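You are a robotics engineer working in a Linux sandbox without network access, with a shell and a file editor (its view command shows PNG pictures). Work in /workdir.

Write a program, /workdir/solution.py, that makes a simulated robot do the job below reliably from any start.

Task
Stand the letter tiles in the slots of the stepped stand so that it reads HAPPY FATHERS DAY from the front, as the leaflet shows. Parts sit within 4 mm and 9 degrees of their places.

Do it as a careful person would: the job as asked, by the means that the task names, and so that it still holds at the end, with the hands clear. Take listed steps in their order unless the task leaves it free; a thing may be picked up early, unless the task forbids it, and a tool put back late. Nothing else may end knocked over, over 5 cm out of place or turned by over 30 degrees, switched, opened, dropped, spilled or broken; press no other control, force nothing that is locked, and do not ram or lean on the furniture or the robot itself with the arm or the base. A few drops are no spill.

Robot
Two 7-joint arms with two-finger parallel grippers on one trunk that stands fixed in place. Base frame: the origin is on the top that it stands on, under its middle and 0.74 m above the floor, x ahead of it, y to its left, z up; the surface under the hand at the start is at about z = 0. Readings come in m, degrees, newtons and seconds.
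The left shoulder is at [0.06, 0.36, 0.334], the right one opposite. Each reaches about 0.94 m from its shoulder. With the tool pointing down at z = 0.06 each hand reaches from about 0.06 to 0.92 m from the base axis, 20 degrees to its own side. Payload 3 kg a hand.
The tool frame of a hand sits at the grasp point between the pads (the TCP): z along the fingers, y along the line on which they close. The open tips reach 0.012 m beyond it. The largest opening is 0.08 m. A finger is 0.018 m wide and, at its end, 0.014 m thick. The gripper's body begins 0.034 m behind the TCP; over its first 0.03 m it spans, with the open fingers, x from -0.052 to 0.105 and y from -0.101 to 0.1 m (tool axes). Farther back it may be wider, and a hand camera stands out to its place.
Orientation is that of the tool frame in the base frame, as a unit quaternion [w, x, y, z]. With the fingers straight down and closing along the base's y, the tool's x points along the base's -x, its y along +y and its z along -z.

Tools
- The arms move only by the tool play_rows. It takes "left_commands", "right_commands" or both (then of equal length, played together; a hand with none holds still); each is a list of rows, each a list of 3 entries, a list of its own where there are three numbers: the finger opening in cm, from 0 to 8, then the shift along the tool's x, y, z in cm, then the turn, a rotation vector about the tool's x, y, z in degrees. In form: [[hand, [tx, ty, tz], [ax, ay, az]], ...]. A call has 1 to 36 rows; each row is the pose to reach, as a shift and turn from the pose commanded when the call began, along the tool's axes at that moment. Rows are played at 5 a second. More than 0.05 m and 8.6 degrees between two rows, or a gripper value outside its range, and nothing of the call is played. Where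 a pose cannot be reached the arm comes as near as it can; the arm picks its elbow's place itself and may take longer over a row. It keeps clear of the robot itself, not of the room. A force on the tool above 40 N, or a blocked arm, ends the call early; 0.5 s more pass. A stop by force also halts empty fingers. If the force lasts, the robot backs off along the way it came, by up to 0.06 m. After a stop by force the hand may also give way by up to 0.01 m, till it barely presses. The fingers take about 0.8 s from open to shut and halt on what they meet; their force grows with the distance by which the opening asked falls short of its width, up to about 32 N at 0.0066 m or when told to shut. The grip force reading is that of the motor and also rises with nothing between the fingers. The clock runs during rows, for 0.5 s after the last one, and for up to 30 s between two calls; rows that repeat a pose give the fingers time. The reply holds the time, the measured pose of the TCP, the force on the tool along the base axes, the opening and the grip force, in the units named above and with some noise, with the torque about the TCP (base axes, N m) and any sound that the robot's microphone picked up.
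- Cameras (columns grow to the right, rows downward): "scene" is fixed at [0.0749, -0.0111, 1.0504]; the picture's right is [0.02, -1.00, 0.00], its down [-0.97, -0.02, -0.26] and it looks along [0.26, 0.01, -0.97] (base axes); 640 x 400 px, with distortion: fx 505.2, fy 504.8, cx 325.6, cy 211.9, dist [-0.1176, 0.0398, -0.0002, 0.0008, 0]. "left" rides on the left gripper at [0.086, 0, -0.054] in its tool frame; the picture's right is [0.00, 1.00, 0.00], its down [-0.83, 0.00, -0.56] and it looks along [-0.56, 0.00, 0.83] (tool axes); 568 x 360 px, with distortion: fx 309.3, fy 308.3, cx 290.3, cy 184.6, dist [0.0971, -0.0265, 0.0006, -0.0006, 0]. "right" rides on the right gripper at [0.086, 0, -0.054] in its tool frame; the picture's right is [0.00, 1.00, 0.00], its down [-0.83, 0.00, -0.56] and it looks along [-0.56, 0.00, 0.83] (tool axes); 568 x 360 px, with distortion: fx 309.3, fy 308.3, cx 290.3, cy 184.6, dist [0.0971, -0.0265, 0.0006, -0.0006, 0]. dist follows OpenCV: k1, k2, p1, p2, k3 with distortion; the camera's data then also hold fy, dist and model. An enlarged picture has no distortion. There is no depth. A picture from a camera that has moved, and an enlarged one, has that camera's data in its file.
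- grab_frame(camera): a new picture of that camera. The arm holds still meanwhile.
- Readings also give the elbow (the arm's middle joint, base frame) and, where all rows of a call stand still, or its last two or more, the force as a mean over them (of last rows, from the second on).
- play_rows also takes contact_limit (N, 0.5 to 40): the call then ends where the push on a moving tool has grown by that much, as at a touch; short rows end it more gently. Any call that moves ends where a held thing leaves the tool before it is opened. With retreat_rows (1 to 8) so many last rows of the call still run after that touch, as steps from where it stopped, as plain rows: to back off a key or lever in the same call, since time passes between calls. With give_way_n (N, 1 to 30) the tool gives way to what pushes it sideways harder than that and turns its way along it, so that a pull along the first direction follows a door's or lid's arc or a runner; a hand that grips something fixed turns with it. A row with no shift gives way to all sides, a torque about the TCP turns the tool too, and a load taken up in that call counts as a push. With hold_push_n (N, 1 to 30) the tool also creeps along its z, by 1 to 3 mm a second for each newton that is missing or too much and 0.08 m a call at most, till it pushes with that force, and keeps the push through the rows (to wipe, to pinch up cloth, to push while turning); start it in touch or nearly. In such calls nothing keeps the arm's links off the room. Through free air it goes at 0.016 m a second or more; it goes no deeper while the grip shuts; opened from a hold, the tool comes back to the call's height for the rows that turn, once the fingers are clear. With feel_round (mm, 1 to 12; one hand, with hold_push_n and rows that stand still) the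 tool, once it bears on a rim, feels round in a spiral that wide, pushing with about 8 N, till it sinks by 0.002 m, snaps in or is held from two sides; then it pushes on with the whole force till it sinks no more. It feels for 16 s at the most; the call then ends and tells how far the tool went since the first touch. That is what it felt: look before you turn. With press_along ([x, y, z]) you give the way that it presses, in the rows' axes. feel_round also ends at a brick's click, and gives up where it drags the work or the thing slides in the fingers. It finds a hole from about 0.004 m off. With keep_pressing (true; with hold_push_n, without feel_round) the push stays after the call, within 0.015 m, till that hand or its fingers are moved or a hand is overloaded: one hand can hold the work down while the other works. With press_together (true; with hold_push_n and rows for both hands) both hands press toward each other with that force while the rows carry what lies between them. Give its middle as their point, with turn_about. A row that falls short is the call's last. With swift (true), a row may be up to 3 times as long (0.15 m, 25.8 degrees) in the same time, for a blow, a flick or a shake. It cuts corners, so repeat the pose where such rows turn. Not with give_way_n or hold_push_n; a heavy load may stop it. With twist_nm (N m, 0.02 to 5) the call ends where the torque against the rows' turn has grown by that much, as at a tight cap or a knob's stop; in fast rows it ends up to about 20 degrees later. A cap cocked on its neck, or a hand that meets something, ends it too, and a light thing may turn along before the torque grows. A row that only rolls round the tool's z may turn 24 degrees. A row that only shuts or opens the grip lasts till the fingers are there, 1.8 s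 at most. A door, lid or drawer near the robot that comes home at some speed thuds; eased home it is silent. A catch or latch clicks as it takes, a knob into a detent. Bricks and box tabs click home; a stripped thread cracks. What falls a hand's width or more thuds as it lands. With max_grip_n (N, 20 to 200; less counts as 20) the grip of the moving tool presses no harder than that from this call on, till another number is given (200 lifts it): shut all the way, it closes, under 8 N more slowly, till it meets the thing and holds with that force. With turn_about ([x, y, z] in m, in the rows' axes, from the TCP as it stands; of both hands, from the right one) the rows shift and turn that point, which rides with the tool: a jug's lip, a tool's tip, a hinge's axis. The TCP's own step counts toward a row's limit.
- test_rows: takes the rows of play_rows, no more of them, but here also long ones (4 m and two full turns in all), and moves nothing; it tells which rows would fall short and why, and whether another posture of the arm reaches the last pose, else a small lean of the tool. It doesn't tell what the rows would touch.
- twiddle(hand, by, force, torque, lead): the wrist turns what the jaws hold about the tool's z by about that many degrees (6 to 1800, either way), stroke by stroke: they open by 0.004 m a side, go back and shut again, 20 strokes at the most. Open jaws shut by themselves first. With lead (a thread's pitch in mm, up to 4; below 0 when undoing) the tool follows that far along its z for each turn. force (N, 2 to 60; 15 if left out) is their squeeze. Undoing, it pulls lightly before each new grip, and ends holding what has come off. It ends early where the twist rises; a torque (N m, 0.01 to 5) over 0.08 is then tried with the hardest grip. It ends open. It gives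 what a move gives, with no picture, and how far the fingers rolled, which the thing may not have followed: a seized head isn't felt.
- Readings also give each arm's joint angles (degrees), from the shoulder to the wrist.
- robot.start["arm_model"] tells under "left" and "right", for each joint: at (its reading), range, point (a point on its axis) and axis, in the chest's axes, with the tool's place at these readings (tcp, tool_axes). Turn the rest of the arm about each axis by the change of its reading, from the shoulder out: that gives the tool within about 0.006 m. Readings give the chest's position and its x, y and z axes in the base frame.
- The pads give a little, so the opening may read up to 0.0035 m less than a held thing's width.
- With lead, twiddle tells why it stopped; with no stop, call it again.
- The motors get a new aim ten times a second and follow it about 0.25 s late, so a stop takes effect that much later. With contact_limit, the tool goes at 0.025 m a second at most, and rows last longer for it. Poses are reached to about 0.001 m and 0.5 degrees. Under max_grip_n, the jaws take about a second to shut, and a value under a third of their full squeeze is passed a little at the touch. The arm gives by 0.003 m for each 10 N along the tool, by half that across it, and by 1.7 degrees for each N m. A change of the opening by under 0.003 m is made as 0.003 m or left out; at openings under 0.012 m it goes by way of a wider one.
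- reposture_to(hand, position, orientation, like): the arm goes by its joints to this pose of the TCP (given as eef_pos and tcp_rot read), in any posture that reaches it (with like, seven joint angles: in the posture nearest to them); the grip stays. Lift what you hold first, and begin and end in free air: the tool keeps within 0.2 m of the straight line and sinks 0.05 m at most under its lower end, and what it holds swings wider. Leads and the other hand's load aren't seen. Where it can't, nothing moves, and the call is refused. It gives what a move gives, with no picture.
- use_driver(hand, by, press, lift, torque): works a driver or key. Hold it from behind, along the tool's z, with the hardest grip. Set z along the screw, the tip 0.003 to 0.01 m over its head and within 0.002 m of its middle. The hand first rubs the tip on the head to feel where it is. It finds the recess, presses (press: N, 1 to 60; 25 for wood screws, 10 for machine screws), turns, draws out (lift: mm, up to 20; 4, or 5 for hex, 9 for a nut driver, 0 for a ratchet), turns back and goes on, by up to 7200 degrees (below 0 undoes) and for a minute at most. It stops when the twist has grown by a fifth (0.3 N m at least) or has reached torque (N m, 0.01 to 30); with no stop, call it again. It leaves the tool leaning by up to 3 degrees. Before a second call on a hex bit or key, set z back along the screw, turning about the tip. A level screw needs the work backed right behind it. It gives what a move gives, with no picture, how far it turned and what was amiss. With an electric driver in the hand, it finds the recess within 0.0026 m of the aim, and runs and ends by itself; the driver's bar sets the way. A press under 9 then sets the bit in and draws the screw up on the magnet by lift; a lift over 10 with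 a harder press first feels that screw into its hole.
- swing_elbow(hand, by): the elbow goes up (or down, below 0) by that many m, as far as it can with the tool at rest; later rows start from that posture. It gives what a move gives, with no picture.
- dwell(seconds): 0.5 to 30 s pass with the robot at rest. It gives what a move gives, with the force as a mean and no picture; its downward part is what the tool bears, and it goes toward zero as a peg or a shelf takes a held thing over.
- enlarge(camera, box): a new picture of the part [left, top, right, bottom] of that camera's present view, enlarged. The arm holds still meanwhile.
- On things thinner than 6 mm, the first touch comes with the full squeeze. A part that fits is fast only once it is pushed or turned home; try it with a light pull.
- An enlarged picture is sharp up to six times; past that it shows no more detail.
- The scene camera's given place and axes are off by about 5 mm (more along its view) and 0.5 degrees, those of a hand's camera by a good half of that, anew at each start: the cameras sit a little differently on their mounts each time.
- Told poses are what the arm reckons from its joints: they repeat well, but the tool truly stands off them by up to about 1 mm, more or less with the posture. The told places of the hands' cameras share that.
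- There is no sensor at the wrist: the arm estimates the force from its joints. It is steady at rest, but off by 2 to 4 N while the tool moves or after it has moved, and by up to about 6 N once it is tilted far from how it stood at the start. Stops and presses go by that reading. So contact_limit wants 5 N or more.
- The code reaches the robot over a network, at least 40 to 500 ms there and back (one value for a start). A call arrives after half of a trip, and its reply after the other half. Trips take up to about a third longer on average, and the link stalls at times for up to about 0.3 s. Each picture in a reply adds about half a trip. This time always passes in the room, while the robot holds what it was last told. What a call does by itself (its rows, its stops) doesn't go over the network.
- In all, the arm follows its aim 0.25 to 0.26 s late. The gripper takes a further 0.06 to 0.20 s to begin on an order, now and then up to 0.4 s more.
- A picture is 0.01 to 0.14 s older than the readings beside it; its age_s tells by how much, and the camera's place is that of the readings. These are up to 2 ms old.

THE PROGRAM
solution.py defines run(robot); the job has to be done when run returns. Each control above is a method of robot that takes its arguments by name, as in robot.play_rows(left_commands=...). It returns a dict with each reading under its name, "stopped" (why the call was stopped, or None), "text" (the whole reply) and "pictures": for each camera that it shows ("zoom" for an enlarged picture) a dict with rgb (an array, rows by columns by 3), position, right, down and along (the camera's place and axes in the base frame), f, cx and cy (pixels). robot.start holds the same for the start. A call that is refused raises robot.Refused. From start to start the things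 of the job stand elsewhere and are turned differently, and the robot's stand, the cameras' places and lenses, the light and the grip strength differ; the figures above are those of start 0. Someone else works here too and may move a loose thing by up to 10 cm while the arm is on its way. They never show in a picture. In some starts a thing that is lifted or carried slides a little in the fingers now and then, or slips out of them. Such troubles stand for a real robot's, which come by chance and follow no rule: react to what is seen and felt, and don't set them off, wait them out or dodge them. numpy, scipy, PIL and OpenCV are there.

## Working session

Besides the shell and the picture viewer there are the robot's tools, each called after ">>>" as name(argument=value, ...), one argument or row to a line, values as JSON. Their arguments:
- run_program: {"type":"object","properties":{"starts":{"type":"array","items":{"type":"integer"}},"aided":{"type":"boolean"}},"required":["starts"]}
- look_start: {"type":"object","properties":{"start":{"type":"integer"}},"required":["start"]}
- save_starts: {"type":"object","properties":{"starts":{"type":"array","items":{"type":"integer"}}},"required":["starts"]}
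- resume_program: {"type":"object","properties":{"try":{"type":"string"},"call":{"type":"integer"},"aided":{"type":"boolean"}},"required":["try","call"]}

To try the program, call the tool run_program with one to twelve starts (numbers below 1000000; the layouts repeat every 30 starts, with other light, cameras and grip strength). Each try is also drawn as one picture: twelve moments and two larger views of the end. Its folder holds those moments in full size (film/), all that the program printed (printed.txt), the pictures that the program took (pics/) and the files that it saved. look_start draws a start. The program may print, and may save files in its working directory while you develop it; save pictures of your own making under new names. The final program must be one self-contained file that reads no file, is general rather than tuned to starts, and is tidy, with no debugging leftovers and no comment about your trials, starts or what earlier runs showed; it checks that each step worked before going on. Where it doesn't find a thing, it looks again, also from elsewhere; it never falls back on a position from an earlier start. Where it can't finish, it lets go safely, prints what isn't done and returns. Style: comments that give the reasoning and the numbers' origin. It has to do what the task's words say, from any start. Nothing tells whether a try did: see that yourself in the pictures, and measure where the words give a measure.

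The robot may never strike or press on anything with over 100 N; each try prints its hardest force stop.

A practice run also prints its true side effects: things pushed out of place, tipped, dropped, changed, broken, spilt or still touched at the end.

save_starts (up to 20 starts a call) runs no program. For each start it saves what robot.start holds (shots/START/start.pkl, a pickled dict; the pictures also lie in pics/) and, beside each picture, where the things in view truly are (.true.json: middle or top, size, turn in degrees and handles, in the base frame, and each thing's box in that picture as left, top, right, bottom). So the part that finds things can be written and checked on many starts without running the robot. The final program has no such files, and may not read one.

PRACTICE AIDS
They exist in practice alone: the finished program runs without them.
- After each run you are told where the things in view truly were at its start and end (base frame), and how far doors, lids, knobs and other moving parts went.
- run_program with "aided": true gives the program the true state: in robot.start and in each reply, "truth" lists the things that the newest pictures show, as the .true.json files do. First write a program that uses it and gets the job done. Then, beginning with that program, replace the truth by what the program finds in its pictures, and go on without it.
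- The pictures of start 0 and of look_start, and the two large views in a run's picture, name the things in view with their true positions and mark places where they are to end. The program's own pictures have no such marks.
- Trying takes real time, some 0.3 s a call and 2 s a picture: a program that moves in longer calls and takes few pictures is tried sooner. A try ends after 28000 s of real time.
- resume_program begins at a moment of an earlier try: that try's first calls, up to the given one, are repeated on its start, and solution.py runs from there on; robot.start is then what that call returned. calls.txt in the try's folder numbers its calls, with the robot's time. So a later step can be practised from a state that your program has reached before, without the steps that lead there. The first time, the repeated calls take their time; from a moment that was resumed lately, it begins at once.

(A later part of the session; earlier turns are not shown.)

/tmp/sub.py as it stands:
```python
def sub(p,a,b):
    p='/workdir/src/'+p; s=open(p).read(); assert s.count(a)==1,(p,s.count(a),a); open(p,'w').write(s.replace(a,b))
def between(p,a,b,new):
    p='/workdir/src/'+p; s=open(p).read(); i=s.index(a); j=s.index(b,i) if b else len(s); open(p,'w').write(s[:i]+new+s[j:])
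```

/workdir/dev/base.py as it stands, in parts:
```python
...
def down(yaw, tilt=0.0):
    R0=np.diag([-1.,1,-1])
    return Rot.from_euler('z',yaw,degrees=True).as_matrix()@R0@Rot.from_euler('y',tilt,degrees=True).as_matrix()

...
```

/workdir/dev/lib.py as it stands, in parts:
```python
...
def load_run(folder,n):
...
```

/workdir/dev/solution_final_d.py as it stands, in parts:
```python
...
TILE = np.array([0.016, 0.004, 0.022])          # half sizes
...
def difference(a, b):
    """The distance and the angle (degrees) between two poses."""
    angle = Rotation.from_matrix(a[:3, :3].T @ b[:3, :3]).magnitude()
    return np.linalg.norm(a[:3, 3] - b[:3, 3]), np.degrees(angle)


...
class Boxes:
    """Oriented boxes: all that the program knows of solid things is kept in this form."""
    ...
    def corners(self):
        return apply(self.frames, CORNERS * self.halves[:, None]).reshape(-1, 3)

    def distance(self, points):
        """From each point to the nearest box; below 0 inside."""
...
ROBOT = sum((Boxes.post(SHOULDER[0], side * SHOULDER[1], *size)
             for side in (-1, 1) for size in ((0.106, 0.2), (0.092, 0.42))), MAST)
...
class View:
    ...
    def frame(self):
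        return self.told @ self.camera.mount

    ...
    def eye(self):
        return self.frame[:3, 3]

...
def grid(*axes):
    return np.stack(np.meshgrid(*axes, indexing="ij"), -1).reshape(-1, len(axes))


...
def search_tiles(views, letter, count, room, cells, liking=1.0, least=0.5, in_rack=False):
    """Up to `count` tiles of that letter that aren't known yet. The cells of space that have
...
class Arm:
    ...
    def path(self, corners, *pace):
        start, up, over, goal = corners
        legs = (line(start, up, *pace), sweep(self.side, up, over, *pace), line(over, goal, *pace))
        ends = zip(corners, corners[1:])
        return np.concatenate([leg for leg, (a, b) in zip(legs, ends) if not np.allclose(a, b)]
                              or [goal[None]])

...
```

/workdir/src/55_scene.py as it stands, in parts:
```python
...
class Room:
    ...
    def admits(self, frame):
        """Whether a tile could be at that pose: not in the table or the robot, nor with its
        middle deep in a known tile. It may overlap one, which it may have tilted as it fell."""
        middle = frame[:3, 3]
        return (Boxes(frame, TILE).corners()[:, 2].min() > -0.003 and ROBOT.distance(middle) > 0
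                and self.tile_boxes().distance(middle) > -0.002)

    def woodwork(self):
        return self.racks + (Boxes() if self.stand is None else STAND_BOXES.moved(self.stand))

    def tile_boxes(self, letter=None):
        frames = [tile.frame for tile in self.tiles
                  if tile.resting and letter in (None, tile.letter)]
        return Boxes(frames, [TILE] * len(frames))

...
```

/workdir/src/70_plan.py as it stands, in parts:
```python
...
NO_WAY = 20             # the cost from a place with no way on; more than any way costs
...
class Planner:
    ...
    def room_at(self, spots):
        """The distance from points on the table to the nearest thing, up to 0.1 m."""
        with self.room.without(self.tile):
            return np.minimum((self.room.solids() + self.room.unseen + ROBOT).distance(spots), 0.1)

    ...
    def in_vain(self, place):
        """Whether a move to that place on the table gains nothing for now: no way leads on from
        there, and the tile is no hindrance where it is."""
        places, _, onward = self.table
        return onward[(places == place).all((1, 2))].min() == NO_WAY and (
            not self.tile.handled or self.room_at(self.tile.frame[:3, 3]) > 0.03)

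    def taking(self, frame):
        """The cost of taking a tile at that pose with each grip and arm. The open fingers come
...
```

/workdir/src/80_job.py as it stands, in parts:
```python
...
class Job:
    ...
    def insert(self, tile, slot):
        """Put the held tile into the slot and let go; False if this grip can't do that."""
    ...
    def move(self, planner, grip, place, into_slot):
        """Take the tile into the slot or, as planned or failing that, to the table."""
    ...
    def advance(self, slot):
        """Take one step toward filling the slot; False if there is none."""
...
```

```bash
cd /workdir && cat src/80_job.py
```

```text
# -------------------------------------------------------------------------------------- the job

# Every other slot of a row comes first, while the fingers have room on both sides of it.
ORDER = sorted(SLOTS, key=lambda slot: (slot[0], slot[1] % 2, slot[1]))
PATIENCE = 30       # steps for a slot; it takes one to three, and a drop takes some four more


def slot_doubt(stand):
    """One view tells little about a tile's distance, so what is known beforehand has to fix that.
    A tile in or on a slot is where the slot is, and only its height and its lean are in doubt.
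    It may be wedged along the row, tipped about its foot, 20 mm under its middle."""
    doubt = doubts((0.0005, 0.0005, 0.003), (2, 4, 1.5), stand[:3, :3])
    doubt[4, :3] = np.cross(doubt[4, 3:], 0.02 * UP)
    return doubt


def rest_doubt(frame):
    """A tile that rests squarely keeps its height; one that leans on something may not."""
    return level_doubt(0.003, 5) if abs(frame[2, :3]).max() > 0.9999 else free_doubt(0.001, 3)


def grip_doubt(tool, across, degrees):
    """Between the pads a tile may slide down, and it may be off across that or turned."""
    level = np.cross(tool[:3, 1], UP) / np.linalg.norm(tool[:2, 1])
    return doubts((across, 0.0005, 0.003), (0.3, degrees, 0.3),
                  np.c_[level, tool[:3, 1], np.cross(level, tool[:3, 1])])


class Job:
    def __init__(self, robot):
        self.robot, self.room = robot, Room()
        self.arms = [Arm(robot, side) for side in SIDES]
        self.arm = self.arms[1]

    # ---- looking

    def use(self, arm):
        """One arm works at a time, from a good posture, while the other is parked."""
        for other in self.arms:
            if other is not arm and not other.parked:
                other.park(self.room.obstacles())
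        self.arm = arm
        # Joint 3 reads 0 with the elbow up; joint 5 passes 100 degrees when the wrist flips.
        if arm.parked or abs(arm.joints[2]) > 25 or abs(arm.joints[4]) > 100:
            arm.get_ready(self.room.obstacles())

    def look(self, target, distance, yaw=0.0, slant=25.0, either=True):
        """A view of the target, along about that yaw and that many degrees off straight down.
        The other arm takes it if this one can't."""
        options = grid(np.arange(-180, 180, 15), np.arange(5, 60, 8), (1, 1.2, 1.5))
        yaws, slants = yaw + options[:, 0], options[:, 1]
        rots = pointing_down(yaws, CAMERA_SLANT - slants)
        eyes = target - rots @ CAMERA_AXIS * distance * options[:, 2:]
        tools, obstacles = pose(rots, eyes - rots @ CAMERA_AT), self.room.obstacles()
        costs = abs(options[:, 0]) / 45 + abs(slants - slant) / 20 + 3 * (options[:, 2] - 1)
        costs += 2 * np.isfinite(self.room.woodwork().first_hit(target + 0.002 * UP, eyes))
        for arm in sorted(self.arms, key=lambda arm: arm is not self.arm)[:1 + either]:
            total = costs + strain(arm.side, tools, obstacles)
            total[arm.shape().gap(tools, obstacles + ROBOT) < 0.02] = np.inf
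            for _ in range(8):
                best = total.argmin()
                if total[best] == np.inf:
                    break
                self.use(arm)
                if arm.go(tools[best], obstacles):
                    return arm.photo()
                total[np.linalg.norm(eyes - eyes[best], axis=1) < 0.05] = np.inf
        raise Mishap("no arm can look at that place")

    def look_round(self, target, distance, yaws, slant):
        """Views from several sides, as many as can be had. The sides differ by chance from one
        time to the next, so that a second look tells something new."""
        views = []
        for yaw in np.array(yaws) + CHANCE.uniform(-30, 30):
            with contextlib.suppress(Mishap):
                views.append(self.look(target, distance, yaw, slant))
        return views

    def others(self):
        """What may hide a part of the stand, or be taken for one."""
        loose = [tile.frame for tile in self.room.tiles if tile.resting and not tile.slot]
        return (self.room.leaflet + self.room.racks + Boxes(loose, [TILE] * len(loose))
                + self.arm.load.moved(self.arm.tool))

    def locate_stand(self):
        """Find the stand anew from high above, wherever it is; gives that view."""
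        filled = self.room.filled()
        for shift in ((0, 0, 0), (0.08, 0.06, 0), (0.08, -0.06, 0), (-0.06, 0, 0)):
            view = self.look(MIDDLE + shift, 0.56, slant=13, either=False)
            stand, share, _ = fit_stand(view, find_stand(view, filled, self.others()),
                                        level_doubt(0.004, 2), self.others(), filled)
            if share > 0.55:
                self.room.move_stand(stand)
                return view
        raise Mishap("the stand isn't to be seen")

    def track_stand(self, view, search=True):
        """Take the stand as this close view shows it, errors of the arm's posture and all, so
        that they cancel against those of a tile in the same view. False if it isn't there, nor,
        with a search, within a centimetre or so."""
        room, doubt = self.room, doubts((0.001, 0.001, 0.0005), (0.1, 0.1, 0.35))
        stand, share, _ = fit_stand(view, levelled(room.stand), doubt, self.others(), room.filled())
        if share < 0.65 and search:
            guess = find_stand(view, room.filled(), self.others(), room.stand)
            stand, share, _ = fit_stand(view, guess, doubt, self.others(), room.filled())
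        if share >= 0.65:
            room.move_stand(stand)
        return share >= 0.65

    def calibrate(self, top):
        """The camera sits some millimetres off its told place. Its true place is the one that
        makes the stand come out the same from all sides. False if the views don't agree."""
        stand, views, traces = self.room.stand, [top], []
        inward = -np.sign(shoulder(self.arm.side)[1])
        # Views that all aimed at one point would leave the camera's roll open.
        shots = (0.1, -45, 20), (-0.1, -45, 20), (-0.08, 45, 35), (0.08, 135, 15)
        for along, yaw, slant in shots:
            target = apply(stand, np.array([[along, 0, STEP_TOP[1]]]))[0]
            views.append(self.look(target, 0.29, inward * yaw, slant, False))
        for view in views:
            traces += fit_stand(view, find_stand(view, (), self.others(), stand),
                                free_doubt(0.005, 0.5), self.others(), ())[2]
        stand, change, share = adjust(views, traces, stand, level_doubt(0.01, 2),
                                      free_doubt(0.004, 0.4))
        if share > 0.8:
            top.camera.mount = top.camera.mount @ change
            self.room.move_stand(stand)
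        return share > 0.8

    def map_table(self, top):
        room = self.room
        for shift in (0, 0.15, -0.15):
            racks = find_racks(top, room.stand)
            ahead = self.look(MIDDLE + (0.18, shift, 0.08), 0.45, slant=29, either=False)
            leaflet = find_leaflet([top, ahead], room.woodwork() + racks)
            if leaflet is not None and len(racks.frames) == 2:
                break
            top = self.locate_stand()
        else:
            raise Mishap("the racks and the leaflet aren't to be seen")
        room.racks, room.leaflet = racks, leaflet
        # Another leaflet stands beyond the racks on the left, and the wall is behind them both.
        far, left, _ = racks.corners().max(0)
        room.unseen = Boxes.spanning((far, 0.9, left + 0.1, 0.9, 0, 0.28),
                                     (leaflet.corners()[:, 0].max(), 0.9, -0.9, 0.9, 0, 0.6))
        # Beyond the racks the table may end.
        room.spots = bare_spots(top, room.solids(), np.sort(racks.frames[:, 1, 3]) + (-0.04, 0.04))

    def survey(self):
        """Calibrate both cameras, and find everything. Each looks at the rack across from it."""
        room, views = self.room, []
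        for arm in self.arms[::-1]:
            self.use(arm)
            for _ in range(3):
                top = self.locate_stand()
                if not len(room.racks.frames):
                    self.map_table(top)
                if self.calibrate(top):
                    break
            else:
                raise Mishap("the views of the stand don't agree")
            inward = -np.sign(shoulder(arm.side)[1])
            rack = max(room.racks.frames[:, :3, 3], key=lambda place: inward * place[1])
            views += [self.look(rack + 0.02 * UP, 0.3, inward * yaw, slant, False)
                      for yaw, slant in ((45, 30), (110, 20))]
        cells = grid(np.arange(-0.1, 0.1, 0.004), np.arange(-0.085, 0.085, 0.004), (0.025, 0.038))
        cells = apply(room.racks.frames, cells).reshape(-1, 3)
        letters = "".join(WORDS)
        for letter in sorted(set(letters), reverse=True):
            found = search_tiles(views, letter, letters.count(letter), room, cells, in_rack=True)
            for number in range(letters.count(letter)):
                # Until its letter is read, a tile is taken to stand upright and face the robot.
                tile = Tile(letter, pose(turn("z", -90), MIDDLE))
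                tile.resting = number < len(found)
                if tile.resting:
                    tile.frame = turned_like(found[number][0], tile.frame)
                    tile.orient(views, room.solids())
                room.tiles.append(tile)

    def find(self, tile):
        """Look for a tile that isn't where it was: round there first, then all over the table."""
        room, last = self.room, tile.frame[:3, 3] * [1, 1, 0]
        tile.searches += 1
        self.locate_stand()     # what has moved the tile may have moved that too
        places = grid((0.22, 0.42), (-0.3, 0, 0.3), [0])
        for place in [last, *sorted(places, key=lambda place: np.linalg.norm(place - last))]:
            views = self.look_round(place, 0.34, (-60, 60), 15)
            cells = place + grid(*[np.arange(-0.2, 0.2, 0.006)] * 2, np.arange(0.005, 0.12, 0.006))
            liking = 0.3 + np.exp(-((cells - last)[:, :2] ** 2).sum(1) / 0.12 ** 2)
            liking *= ROBOT.distance(cells) > 0
            for frame, _ in search_tiles(views, tile.letter, 2, room, cells, liking, 0.3):
                top = frame[:3, 3] + UP * (abs(frame[2, :3]) @ TILE)
                views = self.look_round(top, 0.18, (-100, 0, 100), 28)
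                cells = frame[:3, 3] + grid(*[np.arange(-0.03, 0.03, 0.004)] * 3)
                least = 0.65 if tile.searches == 1 else 0.5     # a tile in the open gets 0.85
                for frame, _ in search_tiles(views, tile.letter, 1, room, cells, least=least):
                    tile.frame = turned_like(frame, tile.frame)
                    tile.read, tile.searches = False, 0
                    tile.orient(views, room.solids())
                    tile.resting = tile.handled = True
                    # Beyond the racks lie the things of other jobs.
                    if np.ptp(np.sign(room.racks.corners()[:, 1] - frame[1, 3])) == 0:
                        room.clutter = find_clutter(views, frame, room.solids() + ROBOT)
                    return
        raise Mishap(f"the {tile.letter} isn't to be seen")

    def see(self, tile, view, doubt, lifts=(0,)):
        """Refine a tile's pose in a view; False if it isn't there. It may be higher or lower.
        A view that shows next to nothing of its place changes nothing."""
        with self.room.without(tile):
            distance = np.linalg.norm(view.eye - tile.frame[:3, 3])
            evidence = Evidence(view, tile.letter, self.room, distance)
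            if evidence.cover(tile.frame[None])[1] < 0.00015:
                return True
            seeds = raised(tile.frame, np.repeat(lifts, 6 // len(lifts)))
            frame, grade = match_tile([evidence], seeds, doubt, self.room, tile.frame)
            if grade < 0.5:
                return False
            tile.frame = frame
            return tile.orient([view], self.room.solids())

    def review(self, tile, slot, aside=0, slant=30):
        """See from the front how a tile sits in a slot; gives that view."""
        room = self.room
        view = self.look(tile.frame[:3, 3] + 0.01 * UP, 0.18, yaw_of(room.stand[:3, 1]) + aside,
                         slant)
        self.track_stand(view)
        tile.frame = room.stand @ seat(slot)
        tile.resting = self.see(tile, view, slot_doubt(room.stand), (0, 0.005))
        return view

    def claim(self, tile):
        """Count a tile as home if it sits in a slot for its letter, and the letter has been seen
        to be the right way round."""
        room, views = self.room, []
        for aside, slant in ((0, 30), (20, 45), (-20, 45)):
            if room.slot_at(tile) and not tile.read:
                views.append(self.review(tile, room.slot_at(tile), aside, slant))
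        if views and not tile.read:
            with room.without(tile):
                tile.orient(views, room.solids(), margin=0)
        tile.slot = room.slot_at(tile)
        if tile.slot:
            tile.frame = room.stand @ seat(tile.slot)

    def inspect(self):
        """Look over the stand from the front, a half at a time. A tile that isn't home any more
        loses its claim; True if none did."""
        room, before = self.room, len(self.room.filled())
        for half in (-1, 1):
            for _ in range(2):
                target = apply(room.stand, np.array([[half * 0.06, 0, STEP_TOP[2] + 0.04]]))[0]
                view = self.look(target, 0.22, yaw_of(room.stand[:3, 1]), 35)
                if self.track_stand(view):
                    break
                self.locate_stand()
            for tile in room.tiles:
                if tile.slot and (mouth(tile.slot)[0] > 0) == (half > 0):
                    tile.resting = self.see(tile, view, slot_doubt(room.stand))
                    tile.slot = room.slot_at(tile)
        return len(room.filled()) == before

    # ---- handling

    def choose(self, slot):
        """The planner of a tile for the slot, and its next move as the robot has agreed to make
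        it. The move is None if no grip reaches the tile."""
        tiles = [tile for tile in self.room.tiles
                 if tile.letter == letter_of(slot) and tile.resting and not tile.slot]
        # A tile that is on its way goes on. Of two that can go straight to the slot the more
        # awkward is taken, as later slots are harder to get at.
        handled = [tile for tile in tiles if tile.handled]
        planners = [Planner(self.room, tile, slot)
                    for tile in list(filter(self.room.in_the_way, handled)) or handled or tiles]
        direct = {p: min([move[0] for move in p.moves(False)], default=np.inf) for p in planners}
        planners.sort(key=lambda p: (direct[p] > 3.3, -min(direct[p], 3.3)))
        # Working out the moves by way of the table takes seconds, and none costs less than 3.6.
        for by_table, planner in itertools.product((True,) if handled else (False, True), planners):
< truncated lines 280-306 >
... place, into_slot in moves:
            ends = tile.frame @ GRIPS[grip], raised(place, 0.009) @ GRIPS[grip]
            if len(refused) == 30 or any(
                    side == other and far < 0.004 and angle < 5 for other, tool in refused
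                    for far, angle in (difference(tool, end) for end in ends)):
                continue
            problem = self.rehearse(self.arms[side], ends, GRIP_WIDTHS[grip], planner)
            if problem is None or into_slot and problem is ends[1]:
                tile.tire(grip, side)
            if problem is None:
                return grip, place, into_slot
            refused.append((side, problem))
        return None

    def rehearse(self, arm, ends, width, planner):
        """None if the robot agrees to go to both poses in turn; else the one it won't go to."""
        self.use(arm)
        start, before, shape = arm.aim, [], PALM + fingers(width, width + PLAY)
        for end in ends:
            corners = arm.route(start, end, planner.obstacles, shape, before)
            if corners is None:
                return end
            start, before = end, arm.path(corners, 0.15, 45)
        return None

    def pick(self, planner, grip):
        arm, tile, width = self.arm, planner.tile, GRIP_WIDTHS[grip]
        arm.opening = width + PLAY
        if not arm.go(raised(tile.frame @ GRIPS[grip], 0.06), self.room.obstacles()):
            raise Mishap(f"the hand can't get over the {tile.letter}")
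        before = tile.frame
        if not self.see(tile, arm.photo(), rest_doubt(before)):
            tile.resting, tile.slot = False, None
            raise Mishap(f"the {tile.letter} isn't where it was")
        tool = tile.frame @ GRIPS[grip]
        costs = hand_costs(tool[None], np.array([width]), planner.obstacles, -0.0005)
        if difference(before, tile.frame)[1] > 90 or np.isinf(costs).all():
            raise Mishap(f"the {tile.letter} needs another grip")
        tile.resting, tile.handled, tile.slot = False, True, None
        if not arm.feel(raised(tool, 0.055), tool):
            raise Mishap(f"the hand met something on its way to the {tile.letter}")
        arm.set_fingers(0)
        arm.grip = width
        if not arm.holds():
            arm.grip = None
            raise Mishap(f"the fingers closed to {1000 * arm.width:.0f} mm on the {tile.letter}")
        # The fingers push the tile to their middle and square to their pads.
        held = squared(inverse(arm.tool) @ tile.frame, np.eye(3)[1])
        arm.load = Boxes(pose(held[:3, :3], held[:3, 3] * [1, 0, 1]), TILE)
        return arm.feel(raised(arm.aim, 0.012), limit=15)

    def measure(self, tile, view, in_the_open=True):
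        """Find how the tile sits in the fingers now. Where others may hide its foot, only a slide
        can be told. If nothing near the expected pose fits, it may have been twisted; if nothing
        fits at all, the fingers still tell that it is there, and it is left to the touch."""
        arm = self.arm
        likely = (0.0012, 1.5) if in_the_open else (0.00015, 0.15)
        for doubt in (grip_doubt(arm.tool, *likely), grip_doubt(arm.tool, 0.004, 12)):
            tile.frame = arm.tool @ arm.load.frames[0]
            if self.see(tile, view, doubt, (0, -0.004, -0.008)):
                arm.load = Boxes(inverse(arm.tool) @ tile.frame, TILE)
                return

    def insert(self, tile, slot):
        """Put the held tile into the slot and let go; False if this grip can't do that."""
        arm, room, side = self.arm, self.room, self.arms.index(self.arm)

        def over(height):
            return arm.putting(room.stand @ seat(slot), height)

        def height():
            return (arm.tool @ arm.load.frames[0] - room.stand @ seat(slot))[2, 3]

        def in_line():      # if not, the hand has to turn on a way that is checked
            return difference(arm.aim, over(0))[1] < 10

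        def let_go_height():
            costs, heights = slot_costs(room.stand @ seat(slot), inverse(arm.load.frames),
                                        np.array([arm.grip]), room.obstacles(), -0.001)
            return heights[0, side] if costs[0, side] < np.inf else None

        near = SLOT_DEPTH + 0.004
        for _ in range(4):
            # First from the height of travel, where it does no harm if the stand has moved.
            if not arm.go(arm.lifted(over(0.035), arm.shape()), room.obstacles()):
                return False
            view = arm.photo()
            self.measure(tile, view)
            if not self.track_stand(view):
                self.locate_stand()
                continue
            let_go = let_go_height()
            if let_go is None:
                return False
            if not (in_line() and arm.feel(arm.lifted(over(0.035), arm.shape()), over(near))):
                continue
            # A closer view corrects the aim, unless the higher steps hide too much from it.
            view = arm.photo()
            if self.track_stand(view, search=False):
                self.measure(tile, view, in_the_open=False)
            if not in_line():
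                continue
            # Heights are known to about 1 mm. A tile that grazes the chamfer often goes in at the
            # second go. Feeling round needs room under the fingers, as it presses hard on wood.
            deep = let_go < SLOT_DEPTH / 2
            if not arm.feel(over(near), over(let_go - 0.001), limit=6):
                arm.feel(over(let_go - 0.001), limit=6)
            if deep and height() > SLOT_DEPTH / 2:
                arm.feel_round()
            if height() < max(let_go + 0.0015, SLOT_DEPTH / 2):
                view = self.release(tile, room.stand @ seat(slot))
                self.track_stand(view, search=False)
                tile.frame = room.stand @ seat(slot)
                self.confirm(tile, view, slot_doubt(room.stand), (0, 0.005))
                return True
            arm.play(line(arm.aim, raised(arm.aim, near), 0.005))
        return False

    def set_down(self, tile, place):
        """Stand or lay the held tile at that pose; False if the arm can't get there."""
        arm, obstacles = self.arm, self.room.obstacles()
        if not (arm.route(arm.aim, arm.putting(place), obstacles, arm.shape())
                and arm.go(arm.putting(place, 0.03), obstacles)):
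            return False
        self.measure(tile, arm.photo())
        place = turned_like(place, tile.frame)      # its letter may have been read
        if difference(place, tile.frame)[1] > 10:
            if not arm.go(arm.putting(place, 0.03), obstacles):
                return False
        arm.feel(arm.putting(place, 0.02), arm.putting(place, -0.0005), limit=6)
        self.confirm(tile, self.release(tile, place), rest_doubt(place))
        return True

    def release(self, tile, place):
        """Let go and back off, slowly at first; gives a view from there."""
        arm = self.arm
        width, arm.grip, arm.load = arm.grip, None, Boxes()
        tile.frame, tile.resting, tile.presses = place, True, 0
        arm.set_fingers(width + PLAY)
        arm.play(np.r_[line(arm.aim, raised(arm.aim, 0.02), 0.01), [raised(arm.aim, 0.06)]])
        return arm.photo()

    def confirm(self, tile, view, doubt, lifts=(0,)):
        tile.resting = self.see(tile, view, doubt, lifts)
        if not tile.resting:
            raise Mishap(f"the {tile.letter} didn't stay where it was put")

    def withdraw(self, tile):
        """After a mishap: open the hand and rise. A tile that is still held is first lowered
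        till it touches something."""
        arm = self.arm
        with contextlib.suppress(Mishap):
            if arm.grip:
                lowest = arm.shape().moved(arm.aim).corners()[:, 2].min()
                arm.feel(raised(arm.aim, -lowest), limit=6)
        if len(arm.load.frames):
            tile.frame = arm.tool @ arm.load.frames[0]
        arm.grip, arm.load = None, Boxes()
        if arm.opening == 0:
            arm.set_fingers(min(0.08, arm.width + PLAY))
        arm.rise()

    def move(self, planner, grip, place, into_slot):
        """Take the tile into the slot or, as planned or failing that, to the table."""
        arm, tile, slot, origin = self.arm, planner.tile, planner.slot, planner.tile.frame
        if not self.pick(planner, grip):
            raise Mishap(f"the {tile.letter} is caught")
        with arm.holding_on():
            if into_slot and self.insert(tile, slot):
                return
        places = (Planner(self.room, tile, slot) if into_slot else planner).table_places(
            self.arms.index(arm), inverse(arm.load.frames[0]), arm.grip)
        places = [place] * (not into_slot) + [*places[:20], origin]
        for _ in range(2):      # the second time from a good posture
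            for place in places:
                with arm.holding_on():
                    if self.set_down(tile, place):
                        return
            arm.get_ready(self.room.obstacles())
        raise Mishap(f"there is no place to set the {tile.letter} down")

    def shove(self, planner):
        """Drag a tile that no grip reaches to a roomier place; False if that can't be done."""
        tile = planner.tile
        for side, first, last in planner.shoves()[:30]:
            if self.rehearse(self.arms[side], (first, last), 0, planner) is None:
                break
        else:
            return False
        arm = self.arm
        arm.opening = 0
        if not arm.go(raised(first, 0.03), self.room.obstacles()):
            return False
        tile.resting = False
        if arm.feel(raised(first, -0.005), limit=5):
            raise Mishap(f"the fingertips didn't touch the {tile.letter}")
        # The arm gives 0.3 mm for each newton, so this presses with some 6 N.
        arm.feel(raised(arm.aim, -0.002), limit=12)
        arm.feel(last @ inverse(first) @ arm.aim, limit=12)
        tile.frame = last @ inverse(first) @ tile.frame
        arm.rise()
        return True

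    def settle(self, tile):
        """For a tile that is in its slot but doesn't seem home. A view along the row can mislead,
        so it is first seen from the front. If it is wedged, the shut fingertips come down flat
        on it: they meet its higher corner first, which rights it."""
        room, slot = self.room, self.room.slot_at(tile, slack=3)
        tile.presses += 1
        self.review(tile, slot)
        if room.slot_at(tile) or not room.slot_at(tile, slack=3):
            return
        # The tips are 12 mm beyond the TCP. They aim 1 mm too low, which presses with some 3 N.
        planner = Planner(room, tile, slot)
        tools = pose(pointing_down(np.arange(0, 360, 15)),
                     planner.seat[:3, 3] + UP * (TILE[2] + 0.011))
        costs = hand_costs(tools, np.zeros(len(tools)), planner.obstacles)
        for number, side in zip(*np.unravel_index(np.argsort(costs, None), costs.shape)):
            arm, tool = self.arms[side], tools[number]
            if costs[number, side] < np.inf and self.rehearse(arm, [tool], 0, planner) is None:
                arm.opening = 0
                if arm.go(raised(tool, 0.015), room.obstacles()):
                    # A wedge may hold against 7 N, and it is stiff, so this goes at 4 mm a second.
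                    arm.play(line(arm.aim, tool, 0.0008), contact_limit=12)
                    arm.rise()
                    self.review(tile, slot)
                    return

    def advance(self, slot):
        """Take one step toward filling the slot; False if there is none."""
        # A lost tile is an unknown obstacle, so it comes first whatever its letter.
        lost = [tile for tile in self.room.tiles if not tile.resting and tile.searches < 2]
        wedged = [tile for tile in self.room.tiles
                  if not tile.slot and tile.presses < 2 and self.room.slot_at(tile, slack=3)]
        if lost or wedged:
            tile = (lost + wedged)[0]
            (self.find if lost else self.settle)(tile)
        else:
            planner, move = self.choose(slot)
            if planner is None or move and not move[2] and planner.in_vain(move[1]):
                return False
            if move is None and planner.tile.handled:
                planner, move = self.make_way(planner)
            tile = planner.tile
            try:
                if move is None:
                    # If it can't even be dragged, the clutter or else its pose may be mistaken.
                    dragged = tile.handled and self.shove(planner)
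                    tile.resting &= len(self.room.clutter.frames) > 0
                    self.room.clutter = Boxes()
                    return dragged
                self.move(planner, *move)
            except Exception:
                self.withdraw(tile)
                raise
        self.claim(tile)
        return True

    def work(self):
        """Fill the slots in their order, but first see to a tile that lies loose on the stand.
        A slot for which there is no step waits till another is filled, which makes room. One
        that has used up its patience gets a second turn after all the others."""
        self.survey()
        room, steps, waiting = self.room, collections.Counter(), {}
        while True:
            filled = room.filled()
            empty = [slot for slot in ORDER if slot not in filled and steps[slot] < 2 * PATIENCE]
            if not empty:
                if self.inspect():
                    return
                continue
            loose = [tile.letter for tile in room.tiles if tile.handled and room.in_the_way(tile)]
            slot = min(empty, key=lambda s: (steps[s] >= PATIENCE, waiting.get(s) == filled,
                                             letter_of(s) not in loose))
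            steps[slot] += 1
            try:
                if steps[slot] % 8 == 0:        # a tile may have been knocked into the way unseen
                    self.inspect()
                elif not self.advance(slot):
                    steps[slot] += 8 * (waiting.get(slot) == filled)
                    waiting[slot] = filled
            except Exception as trouble:        # whatever it was, the next step looks anew
                print(f"{WORDS[slot[0]]}, letter {slot[1] + 1}: {trouble}")

    def stand_back(self):
        for arm in sorted(self.arms, key=lambda arm: arm is not self.arm):
            if not arm.parked:
                arm.park(self.room.obstacles())


def run(robot):
    job = Job(robot)
    for step in (job.work, job.stand_back):
        try:
            step()
        except Exception as trouble:
            print("Stopped:", trouble)
    missing = [f"{letter_of(slot)} of {WORDS[slot[0]]}" for slot in SLOTS
               if slot not in job.room.filled()]
    if missing:
        print("Not in place:", ", ".join(missing))
    else:
        print("The stand reads", *WORDS)
```

```bash
cd /workdir && sed -n 85,135p src/70_plan.py; sed -n 275,312p src/80_job.py; sed -n 1,114p src/55_scene.py
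```

```text
        with self.room.without(self.tile):
            return np.minimum((self.room.solids() + self.room.unseen + ROBOT).distance(spots), 0.1)

    def table(self):
        """Ways to rest a tile on the roomiest spots of the table, and the cost from each of them
        to the slot. That is worked back from the slot, for up to four more moves."""
        spots, free = self.room.spots, self.room_at(self.room.spots)
        merit = (free > 0.03) * (free + 0.3 * np.minimum(spots[:, 0], 0.3))
        places = [np.zeros((0, 4, 4))]
        while len(places) <= 8 and merit.max(initial=0) > 0:
            spot = spots[merit.argmax()]
            merit[np.linalg.norm(spots - spot, axis=1) < 0.07] = 0
            places.append((level_poses(spot[:1], spot[1:2], np.arange(0, 360, 30))[:, None]
                           @ RESTING).reshape(-1, 4, 4))
        places = np.concatenate(places)
        places[:, 2, 3] = abs(places[:, 2, :3]) @ TILE
        there = self.table_costs(places, GRIPS, GRIP_WIDTHS)
        # The higher a tile stands, the sooner it topples. One that falls may roll 0.2 m, and at
        # the robot's feet it is hard to get at.
        risk = 10 * places[:, 2, 3] + ramp(places[:, 0, 3], 0.26, 0.16)
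        holding = self.into_slot
        for _ in range(4):
            onward = 1 + risk + (there + holding + self.tile.grip_costs).min((1, 2))
            by_table = (there + onward[:, None, None]).min(0, initial=np.inf)
            holding = np.minimum(self.into_slot, by_table)
        return places, there, np.minimum(onward, NO_WAY)

    def in_vain(self, place):
        """Whether a move to that place on the table gains nothing for now: no way leads on from
        there, and the tile is no hindrance where it is."""
        places, _, onward = self.table
        return onward[(places == place).all((1, 2))].min() == NO_WAY and (
            not self.tile.handled or self.room_at(self.tile.frame[:3, 3]) > 0.03)

    def taking(self, frame):
        """The cost of taking a tile at that pose with each grip and arm. The open fingers come
        down straight, so they have to miss the tile on that way."""
        costs = hand_costs(frame @ GRIPS, GRIP_WIDTHS, self.obstacles) + self.tile.grip_costs
        for width, height in itertools.product(np.unique(GRIP_WIDTHS), (0.01, 0.02, 0.035)):
            some = np.nonzero((GRIP_WIDTHS == width) & np.isfinite(costs).any(1))[0]
            shape = PALM + fingers(width + PLAY, width + PLAY)
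            gap = shape.gap(raised(frame @ GRIPS[some], height), Boxes(frame, TILE))
            costs[some[gap < 0.001]] = np.inf
        return 1 + costs

    def moves(self, by_table):
        """(cost, arm, grip's number, pose to put the tile in, whether that is the slot)."""
        taking = self.taking(self.tile.frame)
        found = [(cost, side, grip, self.seat, True)
                 for (grip, side), cost in np.ndenumerate(taking + self.into_slot) if cost < np.inf]
                    for tile in list(filter(self.room.in_the_way, handled)) or handled or tiles]
        direct = {p: min([move[0] for move in p.moves(False)], default=np.inf) for p in planners}
        planners.sort(key=lambda p: (direct[p] > 3.3, -min(direct[p], 3.3)))
        # Working out the moves by way of the table takes seconds, and none costs less than 3.6.
        for by_table, planner in itertools.product((True,) if handled else (False, True), planners):
            move = self.agreed(planner, [move for move in planner.moves(by_table)
                                         if by_table or move[0] < 3.6])
            if move:
                return planner, move
        return planners[0] if planners else None, None

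    def make_way(self, planner):
        """For a tile that lies where the hand has no room: the planner and the move that take a
        neighbour out of its slot, if the nearest three are all that stands in the way."""
        room, tile = self.room, planner.tile
        apart = {other: difference(other.frame, tile.frame)[0]
                 for other in room.tiles if other.slot}
        near = [other for other in sorted(apart, key=apart.get)[:3] if apart[other] < 0.075]
        with room.without(*near):
            if np.isinf(Planner(room, tile, planner.slot).taking(tile.frame)).all():
                return planner, None
        for other in (Planner(room, other, other.slot) for other in near):
            move = self.agreed(other, [move for move in other.moves(True) if not move[-1]])
            if move:
                tile.resting = False        # it may be leaning on that neighbour
                return other, move
        return planner, None

    def agreed(self, planner, moves):
        """The first of the moves that the robot agrees to make, with its arm in use; or None."""
        tile, refused = planner.tile, []
        for _, side, grip, place, into_slot in moves:
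            ends = tile.frame @ GRIPS[grip], raised(place, 0.009) @ GRIPS[grip]
            if len(refused) == 30 or any(
                    side == other and far < 0.004 and angle < 5 for other, tool in refused
                    for far, angle in (difference(tool, end) for end in ends)):
                continue
            problem = self.rehearse(self.arms[side], ends, GRIP_WIDTHS[grip], planner)

# ------------------------------------------------------------------------------- what is known


class Tile:
    def __init__(self, letter, frame):
        self.letter = letter
        self.frame = frame          # where it was last seen or held
        self.resting = True         # whether it is known to rest there now
        self.read = False           # whether its letter has told which way round it is
        self.handled = False        # whether it has left its rack
        self.searches = 0           # how often it has been looked for in vain
        self.presses = 0            # how often it has been seen to since it was put in a slot
        self.slot = None            # set once it is seen to be home
        self.grip_costs = np.c_[GRIP_COSTS, GRIP_COSTS]     # for the left and the right arm

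    def tire(self, grip, side):
        """A grip that has been tried costs more from now on, as do those within some 35 degrees
        of it, so that what doesn't lead on isn't repeated for ever."""
        cosines = ((GRIPS[:, :3, :3] * GRIPS[grip, :3, :3]).sum((1, 2)) - 1) / 2
        self.grip_costs[:, side] += 0.4 * ramp(cosines, 0.8, 1)

    def orient(self, views, solids, margin=0.15):
        """Of the four ways round that look alike in outline, take the one that the letter
        shows, if it beats its upside-down twin by the margin. If the supposed front is blank,
        the letter must be on the other face; False if that belies an earlier reading."""
        marks = np.fmax.reduce(np.array([[read_face(view, self.frame @ flip, self.letter, solids)
                                          for flip in FLIPS] for view in views], float))
        clear = (marks > 0.55) & (marks > np.nan_to_num(np.roll(marks, 2), nan=0.6) + margin)
        if clear.any():
            self.frame, self.read = self.frame @ FLIPS[np.where(clear, marks, 0).argmax()], True
        elif marks[0] < 0.3 and not marks[2] > 0.3:
            if self.read:
                return False
            self.frame = self.frame @ FLIPS[1]
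        return True


class Room:
    """The things on the table."""

    def __init__(self):
        self.stand, self.racks, self.leaflet = None, Boxes(), Boxes()
        self.tiles, self.spots = [], np.zeros((0, 3))
        self.clutter = Boxes()      # strange things round a tile that has rolled far
        # Until the table has been seen, all of it is taken to be as high as the leaflet.
        self.unseen = Boxes.spanning((0.3, 0.9, -0.9, 0.9, 0, 0.27))

    def filled(self):
        return [tile.slot for tile in self.tiles if tile.slot]

    def move_stand(self, stand):
        self.stand = stand
        for tile in self.tiles:
            if tile.slot:
                tile.frame = stand @ seat(tile.slot)

    def slot_at(self, tile, slack=1):
        """The slot for its letter in which a tile sits, if any. One view may put a tile that is
        home 2 mm and 5 degrees off. A wedged one leans by 8 degrees and is up to 5 mm too high:
        that takes a slack of 3. One on the rim is 11 mm too high."""
        for slot in SLOTS if tile.resting else ():
            far, angle = difference(tile.frame, self.stand @ seat(slot))
            if letter_of(slot) == tile.letter and far < 0.003 * slack and angle < 6 * slack:
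                return slot
        return None

    def in_the_way(self, tile):
        """Whether a tile lies loose on the stand or against it."""
        return (tile.resting and not tile.slot
                and STAND_BOXES.moved(self.stand).distance(tile.frame[:3, 3]) < 0.03)

    def admits(self, frame):
        """Whether a tile could be at that pose: not in the table or the robot, nor with its
        middle deep in a known tile. It may overlap one, which it may have tilted as it fell."""
        middle = frame[:3, 3]
        return (Boxes(frame, TILE).corners()[:, 2].min() > -0.003 and ROBOT.distance(middle) > 0
                and self.tile_boxes().distance(middle) > -0.002)

    def woodwork(self):
        return self.racks + (Boxes() if self.stand is None else STAND_BOXES.moved(self.stand))

    def tile_boxes(self, letter=None):
        frames = [tile.frame for tile in self.tiles
                  if tile.resting and letter in (None, tile.letter)]
        return Boxes(frames, [TILE] * len(frames))

    def solids(self):
        return self.woodwork() + self.leaflet + self.tile_boxes()

    def obstacles(self):
        return self.solids() + self.clutter + self.unseen + TABLE

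    @contextlib.contextmanager
    def without(self, *tiles):
        """The room as it would be without these tiles."""
        kept, self.tiles = self.tiles, [tile for tile in self.tiles if tile not in tiles]
        try:
            yield
        finally:
            self.tiles = kept

    def laid_down(self, frames):
        """Level poses, each brought to rest on what is under its middle. Of those that stand
        on end over woodwork, every other one is taken to be in a slot."""
        frames, wood = frames.copy(), self.woodwork()
        floor, depth = np.zeros(len(frames)), np.zeros(len(frames))
        for frame, half in zip(wood.frames, wood.halves):
            over = Boxes(frame, half).distance(frames[:, :3, 3] * [1, 1, 0]) < 0.001
            floor[over] = 2 * half[2]
            depth[over] = min(SLOT_DEPTH, 2 * half[2] - RACK_FLOOR)
        sunk = (abs(frames[:, 2, 2]) > 0.9) & (np.arange(len(frames)) % 2 == 0)
        frames[:, 2, 3] = floor - sunk * depth + abs(frames[:, 2, :3]) @ TILE
        return frames
```

```bash
cd /workdir && cat /tmp/sub.py; cat dev/lib.py; grep -n "def search_tiles" -A50 src/50_tiles.py; grep -n "admits" src/*.py; grep -n "def gap" -A22 src/20_geometry.py
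```

```text
def sub(p,a,b):
    p='/workdir/src/'+p; s=open(p).read(); assert s.count(a)==1,(p,s.count(a),a); open(p,'w').write(s.replace(a,b))
def between(p,a,b,new):
    p='/workdir/src/'+p; s=open(p).read(); i=s.index(a); j=s.index(b,i) if b else len(s); open(p,'w').write(s[:i]+new+s[j:])
import sys,glob,pickle,json,time,os
W='/workdir/'
for f in sorted(glob.glob(W+'src/*.py')):
    exec(compile(open(f).read(),f,'exec'))
np.set_printoptions(precision=3,suppress=True,linewidth=200)
if 'hand_boxes' not in globals():
    def hand_boxes(w):
        h=w/2; sp=[]
        for s in(-1,1): sp+=[(-.011,.011,s*(h-.001),s*(h+.016),-.006,.013),(-.012,.012,s*h,s*(h+.027),-.034,-.006)]
        return Boxes.spanning(*sp)
def tool_of(st,side):
    q=st[side+'_tcp_rot']; return pose(Rotation.from_quat([q[1],q[2],q[3],q[0]]).as_matrix(),st[side+'_eef_pos'])
def load_view(path,side,cam):
    d=pickle.load(open(path,'rb')); t=tool_of(d['st'],side)
    v=View(d['pic'],cam,hand_boxes(d['st'][side+'_grip_width']).moved(t)); v.tool=t; return v
def tpose(t): return pose(turn('z',t['yaw']),t['centre'])
STARTS=(12,20,24,36,53,67)
STD=[(.25,.218,'H'),(.25,.28,'Y'),(.25,.342,'A'),(.335,.218,'A'),(.335,.28,'H'),(.335,.342,'R'),(.42,.249,'D'),(.42,.311,'P'),(.25,-.208,'F'),(.25,-.27,'P'),(.25,-.332,'S'),(.335,-.239,'T'),(.335,-.301,'A'),(.42,-.239,'E'),(.42,-.301,'Y')]
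def lettered(tr):
    tiles=[t for t in tr if 'tile' in t['name']]; P=np.array([t['centre'][:2] for t in tiles]); Q=np.array([q[:2] for q in STD])
    P=P-P.mean(0)+Q.mean(0)
    return [(STD[np.linalg.norm(Q-p,axis=1).argmin()][2],tpose(t)) for p,t in zip(P,tiles)]
def draw(v,boxes,im=None,col=(0,255,255),k=1):
    if im is None: im=cv2.resize(v.rgb[...,::-1].astype(np.uint8),None,fx=k,fy=k,interpolation=cv2.INTER_CUBIC).copy()
    for f,h in zip(boxes.frames,boxes.halves):
        c=((v.project(apply(f,CORNERS*h))+.5)*k-.5).clip(-5e3,5e3)
        for i in range(8):
            for b in(1,2,4):
                if not i&b: cv2.line(im,tuple((c[i]*16).astype(int)),tuple((c[i|b]*16).astype(int)),col,1,cv2.LINE_AA,4)
    return im
def load_run(folder,n):
    d=pickle.load(open(f'{folder}/v{n:03d}.pkl','rb')); cam=Camera(); cam.mount=d['mount']; cam.cast=d['cast']
    v=View(d['pic'],cam,fingers(d['width']-.001,d['width']+.002).moved(d['tool'])); v.tool=d['tool']; v.n=n; v.d=d
    r=Room(); s=d['room']; r.stand=s['stand']; r.racks=Boxes(*s['racks']); r.leaflet=Boxes(*s['leaflet']); r.spots=s['spots']; r.unseen=Boxes(*s['unseen'])
    for t in s['tiles']:
        k=Tile(t['letter'],t['frame']); k.__dict__.update(t); r.tiles.append(k)
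    f=f'{folder}/v{n:03d}_fit.pkl'
    v.fit=pickle.load(open(f,'rb')) if os.path.exists(f) else None
    return v,r
def crop(v,frame,boxes=(),k=6,half=.032,cols=((0,255,255),(255,0,255),(0,255,0))):
    c=v.project(frame[:3,3][None])[0]; r=half*v.focal[0]/np.linalg.norm(v.eye-frame[:3,3]); k=k
    im=cv2.resize(v.rgb[...,::-1].astype(np.uint8),None,fx=k,fy=k,interpolation=cv2.INTER_CUBIC).copy()
    for b,col in zip(boxes,cols): draw(v,b,im,col,k)
    return cv2.getRectSubPix(im,(int(2*r*k),int(2*r*k)),(float(c[0]*k),float(c[1]*k)))
def sheet(ims,name,cols=3,size=480):
    ims=[cv2.resize(i,(size,size*i.shape[0]//i.shape[1]),interpolation=cv2.INTER_AREA) for i in ims]
    while len(ims)%cols: ims.append(0*ims[0])
    cv2.imwrite(name,np.vstack([np.hstack(ims[i:i+cols]) for i in range(0,len(ims),cols)]))
187:def search_tiles(views, letter, count, room, cells, liking=1.0, least=0.5, in_rack=False):
188-    """Up to `count` tiles of that letter that aren't known yet. The cells of space that have
189-    the tile's colour in the views that see them are tried in turn, the best liked first."""
190-    if not views:
191-        return []
192-    evidence = [Evidence(view, letter, room, view.eye[2]) for view in views]
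193-    value, seen = np.stack([e.at(cells, e.spots() * e.view.valid) for e in evidence], 1)
194-    votes = np.maximum((value * seen).sum(0) / (seen.sum(0) + 1), 0) * liking
195-    rng, found = np.random.default_rng(0), []
196-    for _ in range(count + 4):
197-        place = cells[votes.argmax()]
198-        if votes.max() < 0.03 or sum(grade > 0.75 for _, grade in found) == count:
199-            break
200-        near = sorted(evidence, key=lambda e: np.linalg.norm(e.view.eye - place))
201-        near = [e for e in near if e.view.at(e.view.valid, place[None])[0] > 0][:3]
202-        places = place + rng.normal(size=(3000, 3)) * 0.009
203-        spins = turn("z", rng.uniform(0, 180, len(places)))
204-        if in_rack:
205-            seeds = pose(spins, places * [1, 1, 0] + UP * (RACK_FLOOR + TILE[2]))
206-        else:
207-            seeds = room.laid_down(pose(spins, places) @ RESTING[rng.integers(6, size=len(places))])
208-        frame, grade = match_tile(near, seeds, level_doubt(0.003, 10), room)
209-        if not in_rack:
210-            # It may also lean on something. That is believed only if it fits clearly better.
211-            seeds = pose(Rotation.random(len(places), random_state=0).as_matrix(), places)
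212-            leaning = match_tile(near, np.r_[frame[None], seeds], free_doubt(0.004, 12), room)
213-            level = room.laid_down(np.repeat(squared(leaning[0])[None], 6, 0))
214-            frame, grade = max((frame, grade), match_tile(near, level, level_doubt(0.002, 3), room),
215-                               key=lambda match: match[1])
216-            if leaning[1] > grade + 0.1:
217-                frame, grade = leaning
218-        votes[np.linalg.norm((cells - place) * [1, 1, 0.5], axis=1) < 0.015] = 0
219-        if grade > least and all(difference(frame, other)[0] > 0.02 for other, _ in found):
220-            found.append((frame, grade))
221-            votes[Boxes(frame, TILE).distance(cells) < 0.012] = 0
222-    return sorted(found, key=lambda f: -f[1])[:count]
src/50_tiles.py:184:    return frame, share * (colour * room.admits(frame) if prior is None else max(colour, 0.7))
src/55_scene.py:73:    def admits(self, frame):
115:    def gap(self, frames, others, enough=0.02):
116-        """The least gap to the other boxes, up to `enough`, with these boxes moved to each of
117-        the frames. The separating axis test gives it; it never overrates a gap."""
118-        middles, radii = apply(frames, self.frames[:, :3, 3]), np.linalg.norm(self.halves, axis=1)
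119-        best = np.full(len(frames), enough)
120-        for frame, half in zip(others.frames, others.halves):
121-            which, box = np.nonzero(Boxes(frame, half).distance(middles) - radii < best[:, None])
122-            local = inverse(frame) @ frames[which] @ self.frames[box]
123-            rot, at = local[:, :3, :3], local[:, :3, 3]
124-            rough = (abs(at) - (abs(rot) * self.halves[box, None]).sum(2) - half).max(1)
125-            close = rough < best[which]
126-            which, box, rot, at, rough = (a[close] for a in (which, box, rot, at, rough))
127-            own = np.swapaxes(rot, 1, 2)
128-            crossed = np.cross(own[:, :, None], np.eye(3)).reshape(-1, 9, 3)
129-            axes = np.concatenate([own, crossed], 1)
130-            size = np.linalg.norm(axes, axis=2)
131-            apart = (abs(axes @ at[..., None])[..., 0] - abs(axes) @ half
132-                     - (abs(axes @ rot) * self.halves[box, None]).sum(2))
133-            apart = np.where(size > 1e-3, apart / np.maximum(size, 1e-3), -1.0).max(1)
134-            np.minimum.at(best, which, np.maximum(apart, rough))
135-        return best
136-
137-
```

```bash
cd /workdir && cat > /tmp/e1.py <<'EOF'
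import sys; sys.path.insert(0,'/tmp')
from sub import *
between('55_scene.py','    def admits(self, frame):','    def woodwork(self):','''    def admits(self, frame):
        """Whether a tile could be at that pose: on the table, on something flat, on woodwork or on
        a tile, and neither in the robot nor with its middle deep in a known tile. It may overlap
        one, which it may have tilted as it fell."""
        middle, lowest = frame[:3, 3], Boxes(frame, TILE).corners()[:, 2].min()
        gap = Boxes(np.eye(4), TILE).gap(frame[None], self.woodwork() + self.tile_boxes())[0]
        return (lowest > -0.003 and (lowest < 0.016 or gap < 0.008) and ROBOT.distance(middle) > 0
                and self.tile_boxes().distance(middle) > -0.002)

''')
between('70_plan.py','    def in_vain(self, place):','    def taking(self, frame):','''    def in_vain(self, place):
        """Whether a move to that place on the table gains nothing for now: the tile is there
        already, or no way leads on from there and the tile is no hindrance where it is."""
        places, _, onward = self.table
        far, angle = difference(place, self.tile.frame)
        return far < 0.01 and angle < 10 or (
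            onward[(places == place).all((1, 2))].min() == NO_WAY
            and (not self.tile.handled or self.room_at(self.tile.frame[:3, 3]) > 0.03))

''')
sub('80_job.py','''    def advance(self, slot):
        """Take one step toward filling the slot; False if there is none."""''','''    def advance(self, slot, last_resort):
        """Take one step toward filling the slot; False if there is none. As a last resort a tile
        is moved even if that seems in vain, since it will be seen anew where it is set down."""''')
sub('80_job.py','''            if planner is None or move and not move[2] and planner.in_vain(move[1]):
                return False
''','''            if planner is None or move and not (move[2] or last_resort) and planner.in_vain(move[1]):
                return False
''')
sub('80_job.py','''            steps[slot] += 1
            try:''','''            steps[slot] += 1
            again = waiting.get(slot) == filled
            try:''')
sub('80_job.py','''                elif not self.advance(slot):
                    steps[slot] += 8 * (waiting.get(slot) == filled)
''','''                elif not self.advance(slot, again):
                    steps[slot] += 8 * again
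''')
EOF
python /tmp/e1.py && awk 'length>100 {print FILENAME": "FNR": "$0}' src/*.py
cat > /tmp/t.py <<'EOF'
import sys; sys.path.insert(0,'/workdir/dev')
from lib import *
R='/workdir/runs/041_start112'
for ns in ((64,65,66),(75,76,77),(85,86,87),(113,114,115),(139,140,141)):
    vs=[load_run(R,n) for n in ns]
    room=vs[-1][1]; views=[v for v,_ in vs]
    # target point: closest point to the rays
    A=np.zeros((3,3)); b=np.zeros(3)
    for v in views:
        d=v.d['pic']['along']; d=np.array(d); P=np.eye(3)-np.outer(d,d); A+=P; b+=P@v.eye
    c=np.linalg.solve(A,b)
    cells=c+grid(*[np.arange(-0.03,0.03,0.004)]*3)
    f=search_tiles(views,'S',1,room,cells,least=0.5)
    print(ns,c*1000,[(fr[:3,3]*1000,round(g,2)) for fr,g in f])
EOF
python /tmp/t.py
```

```text
src/80_job.py: 546:             if planner is None or move and not (move[2] or last_resort) and planner.in_vain(move[1]):
(64, 65, 66) [484.65  -63.693 124.7  ] []
(75, 76, 77) [499.75  -75.402  81.758] []
(85, 86, 87) [ 518.691 -147.962  129.771] []
(113, 114, 115) [ 506.39  -205.182   78.525] []
(139, 140, 141) [110.617  28.078   9.657] [(array([110.982,  27.524,   4.   ]), np.float64(1.0))]
```

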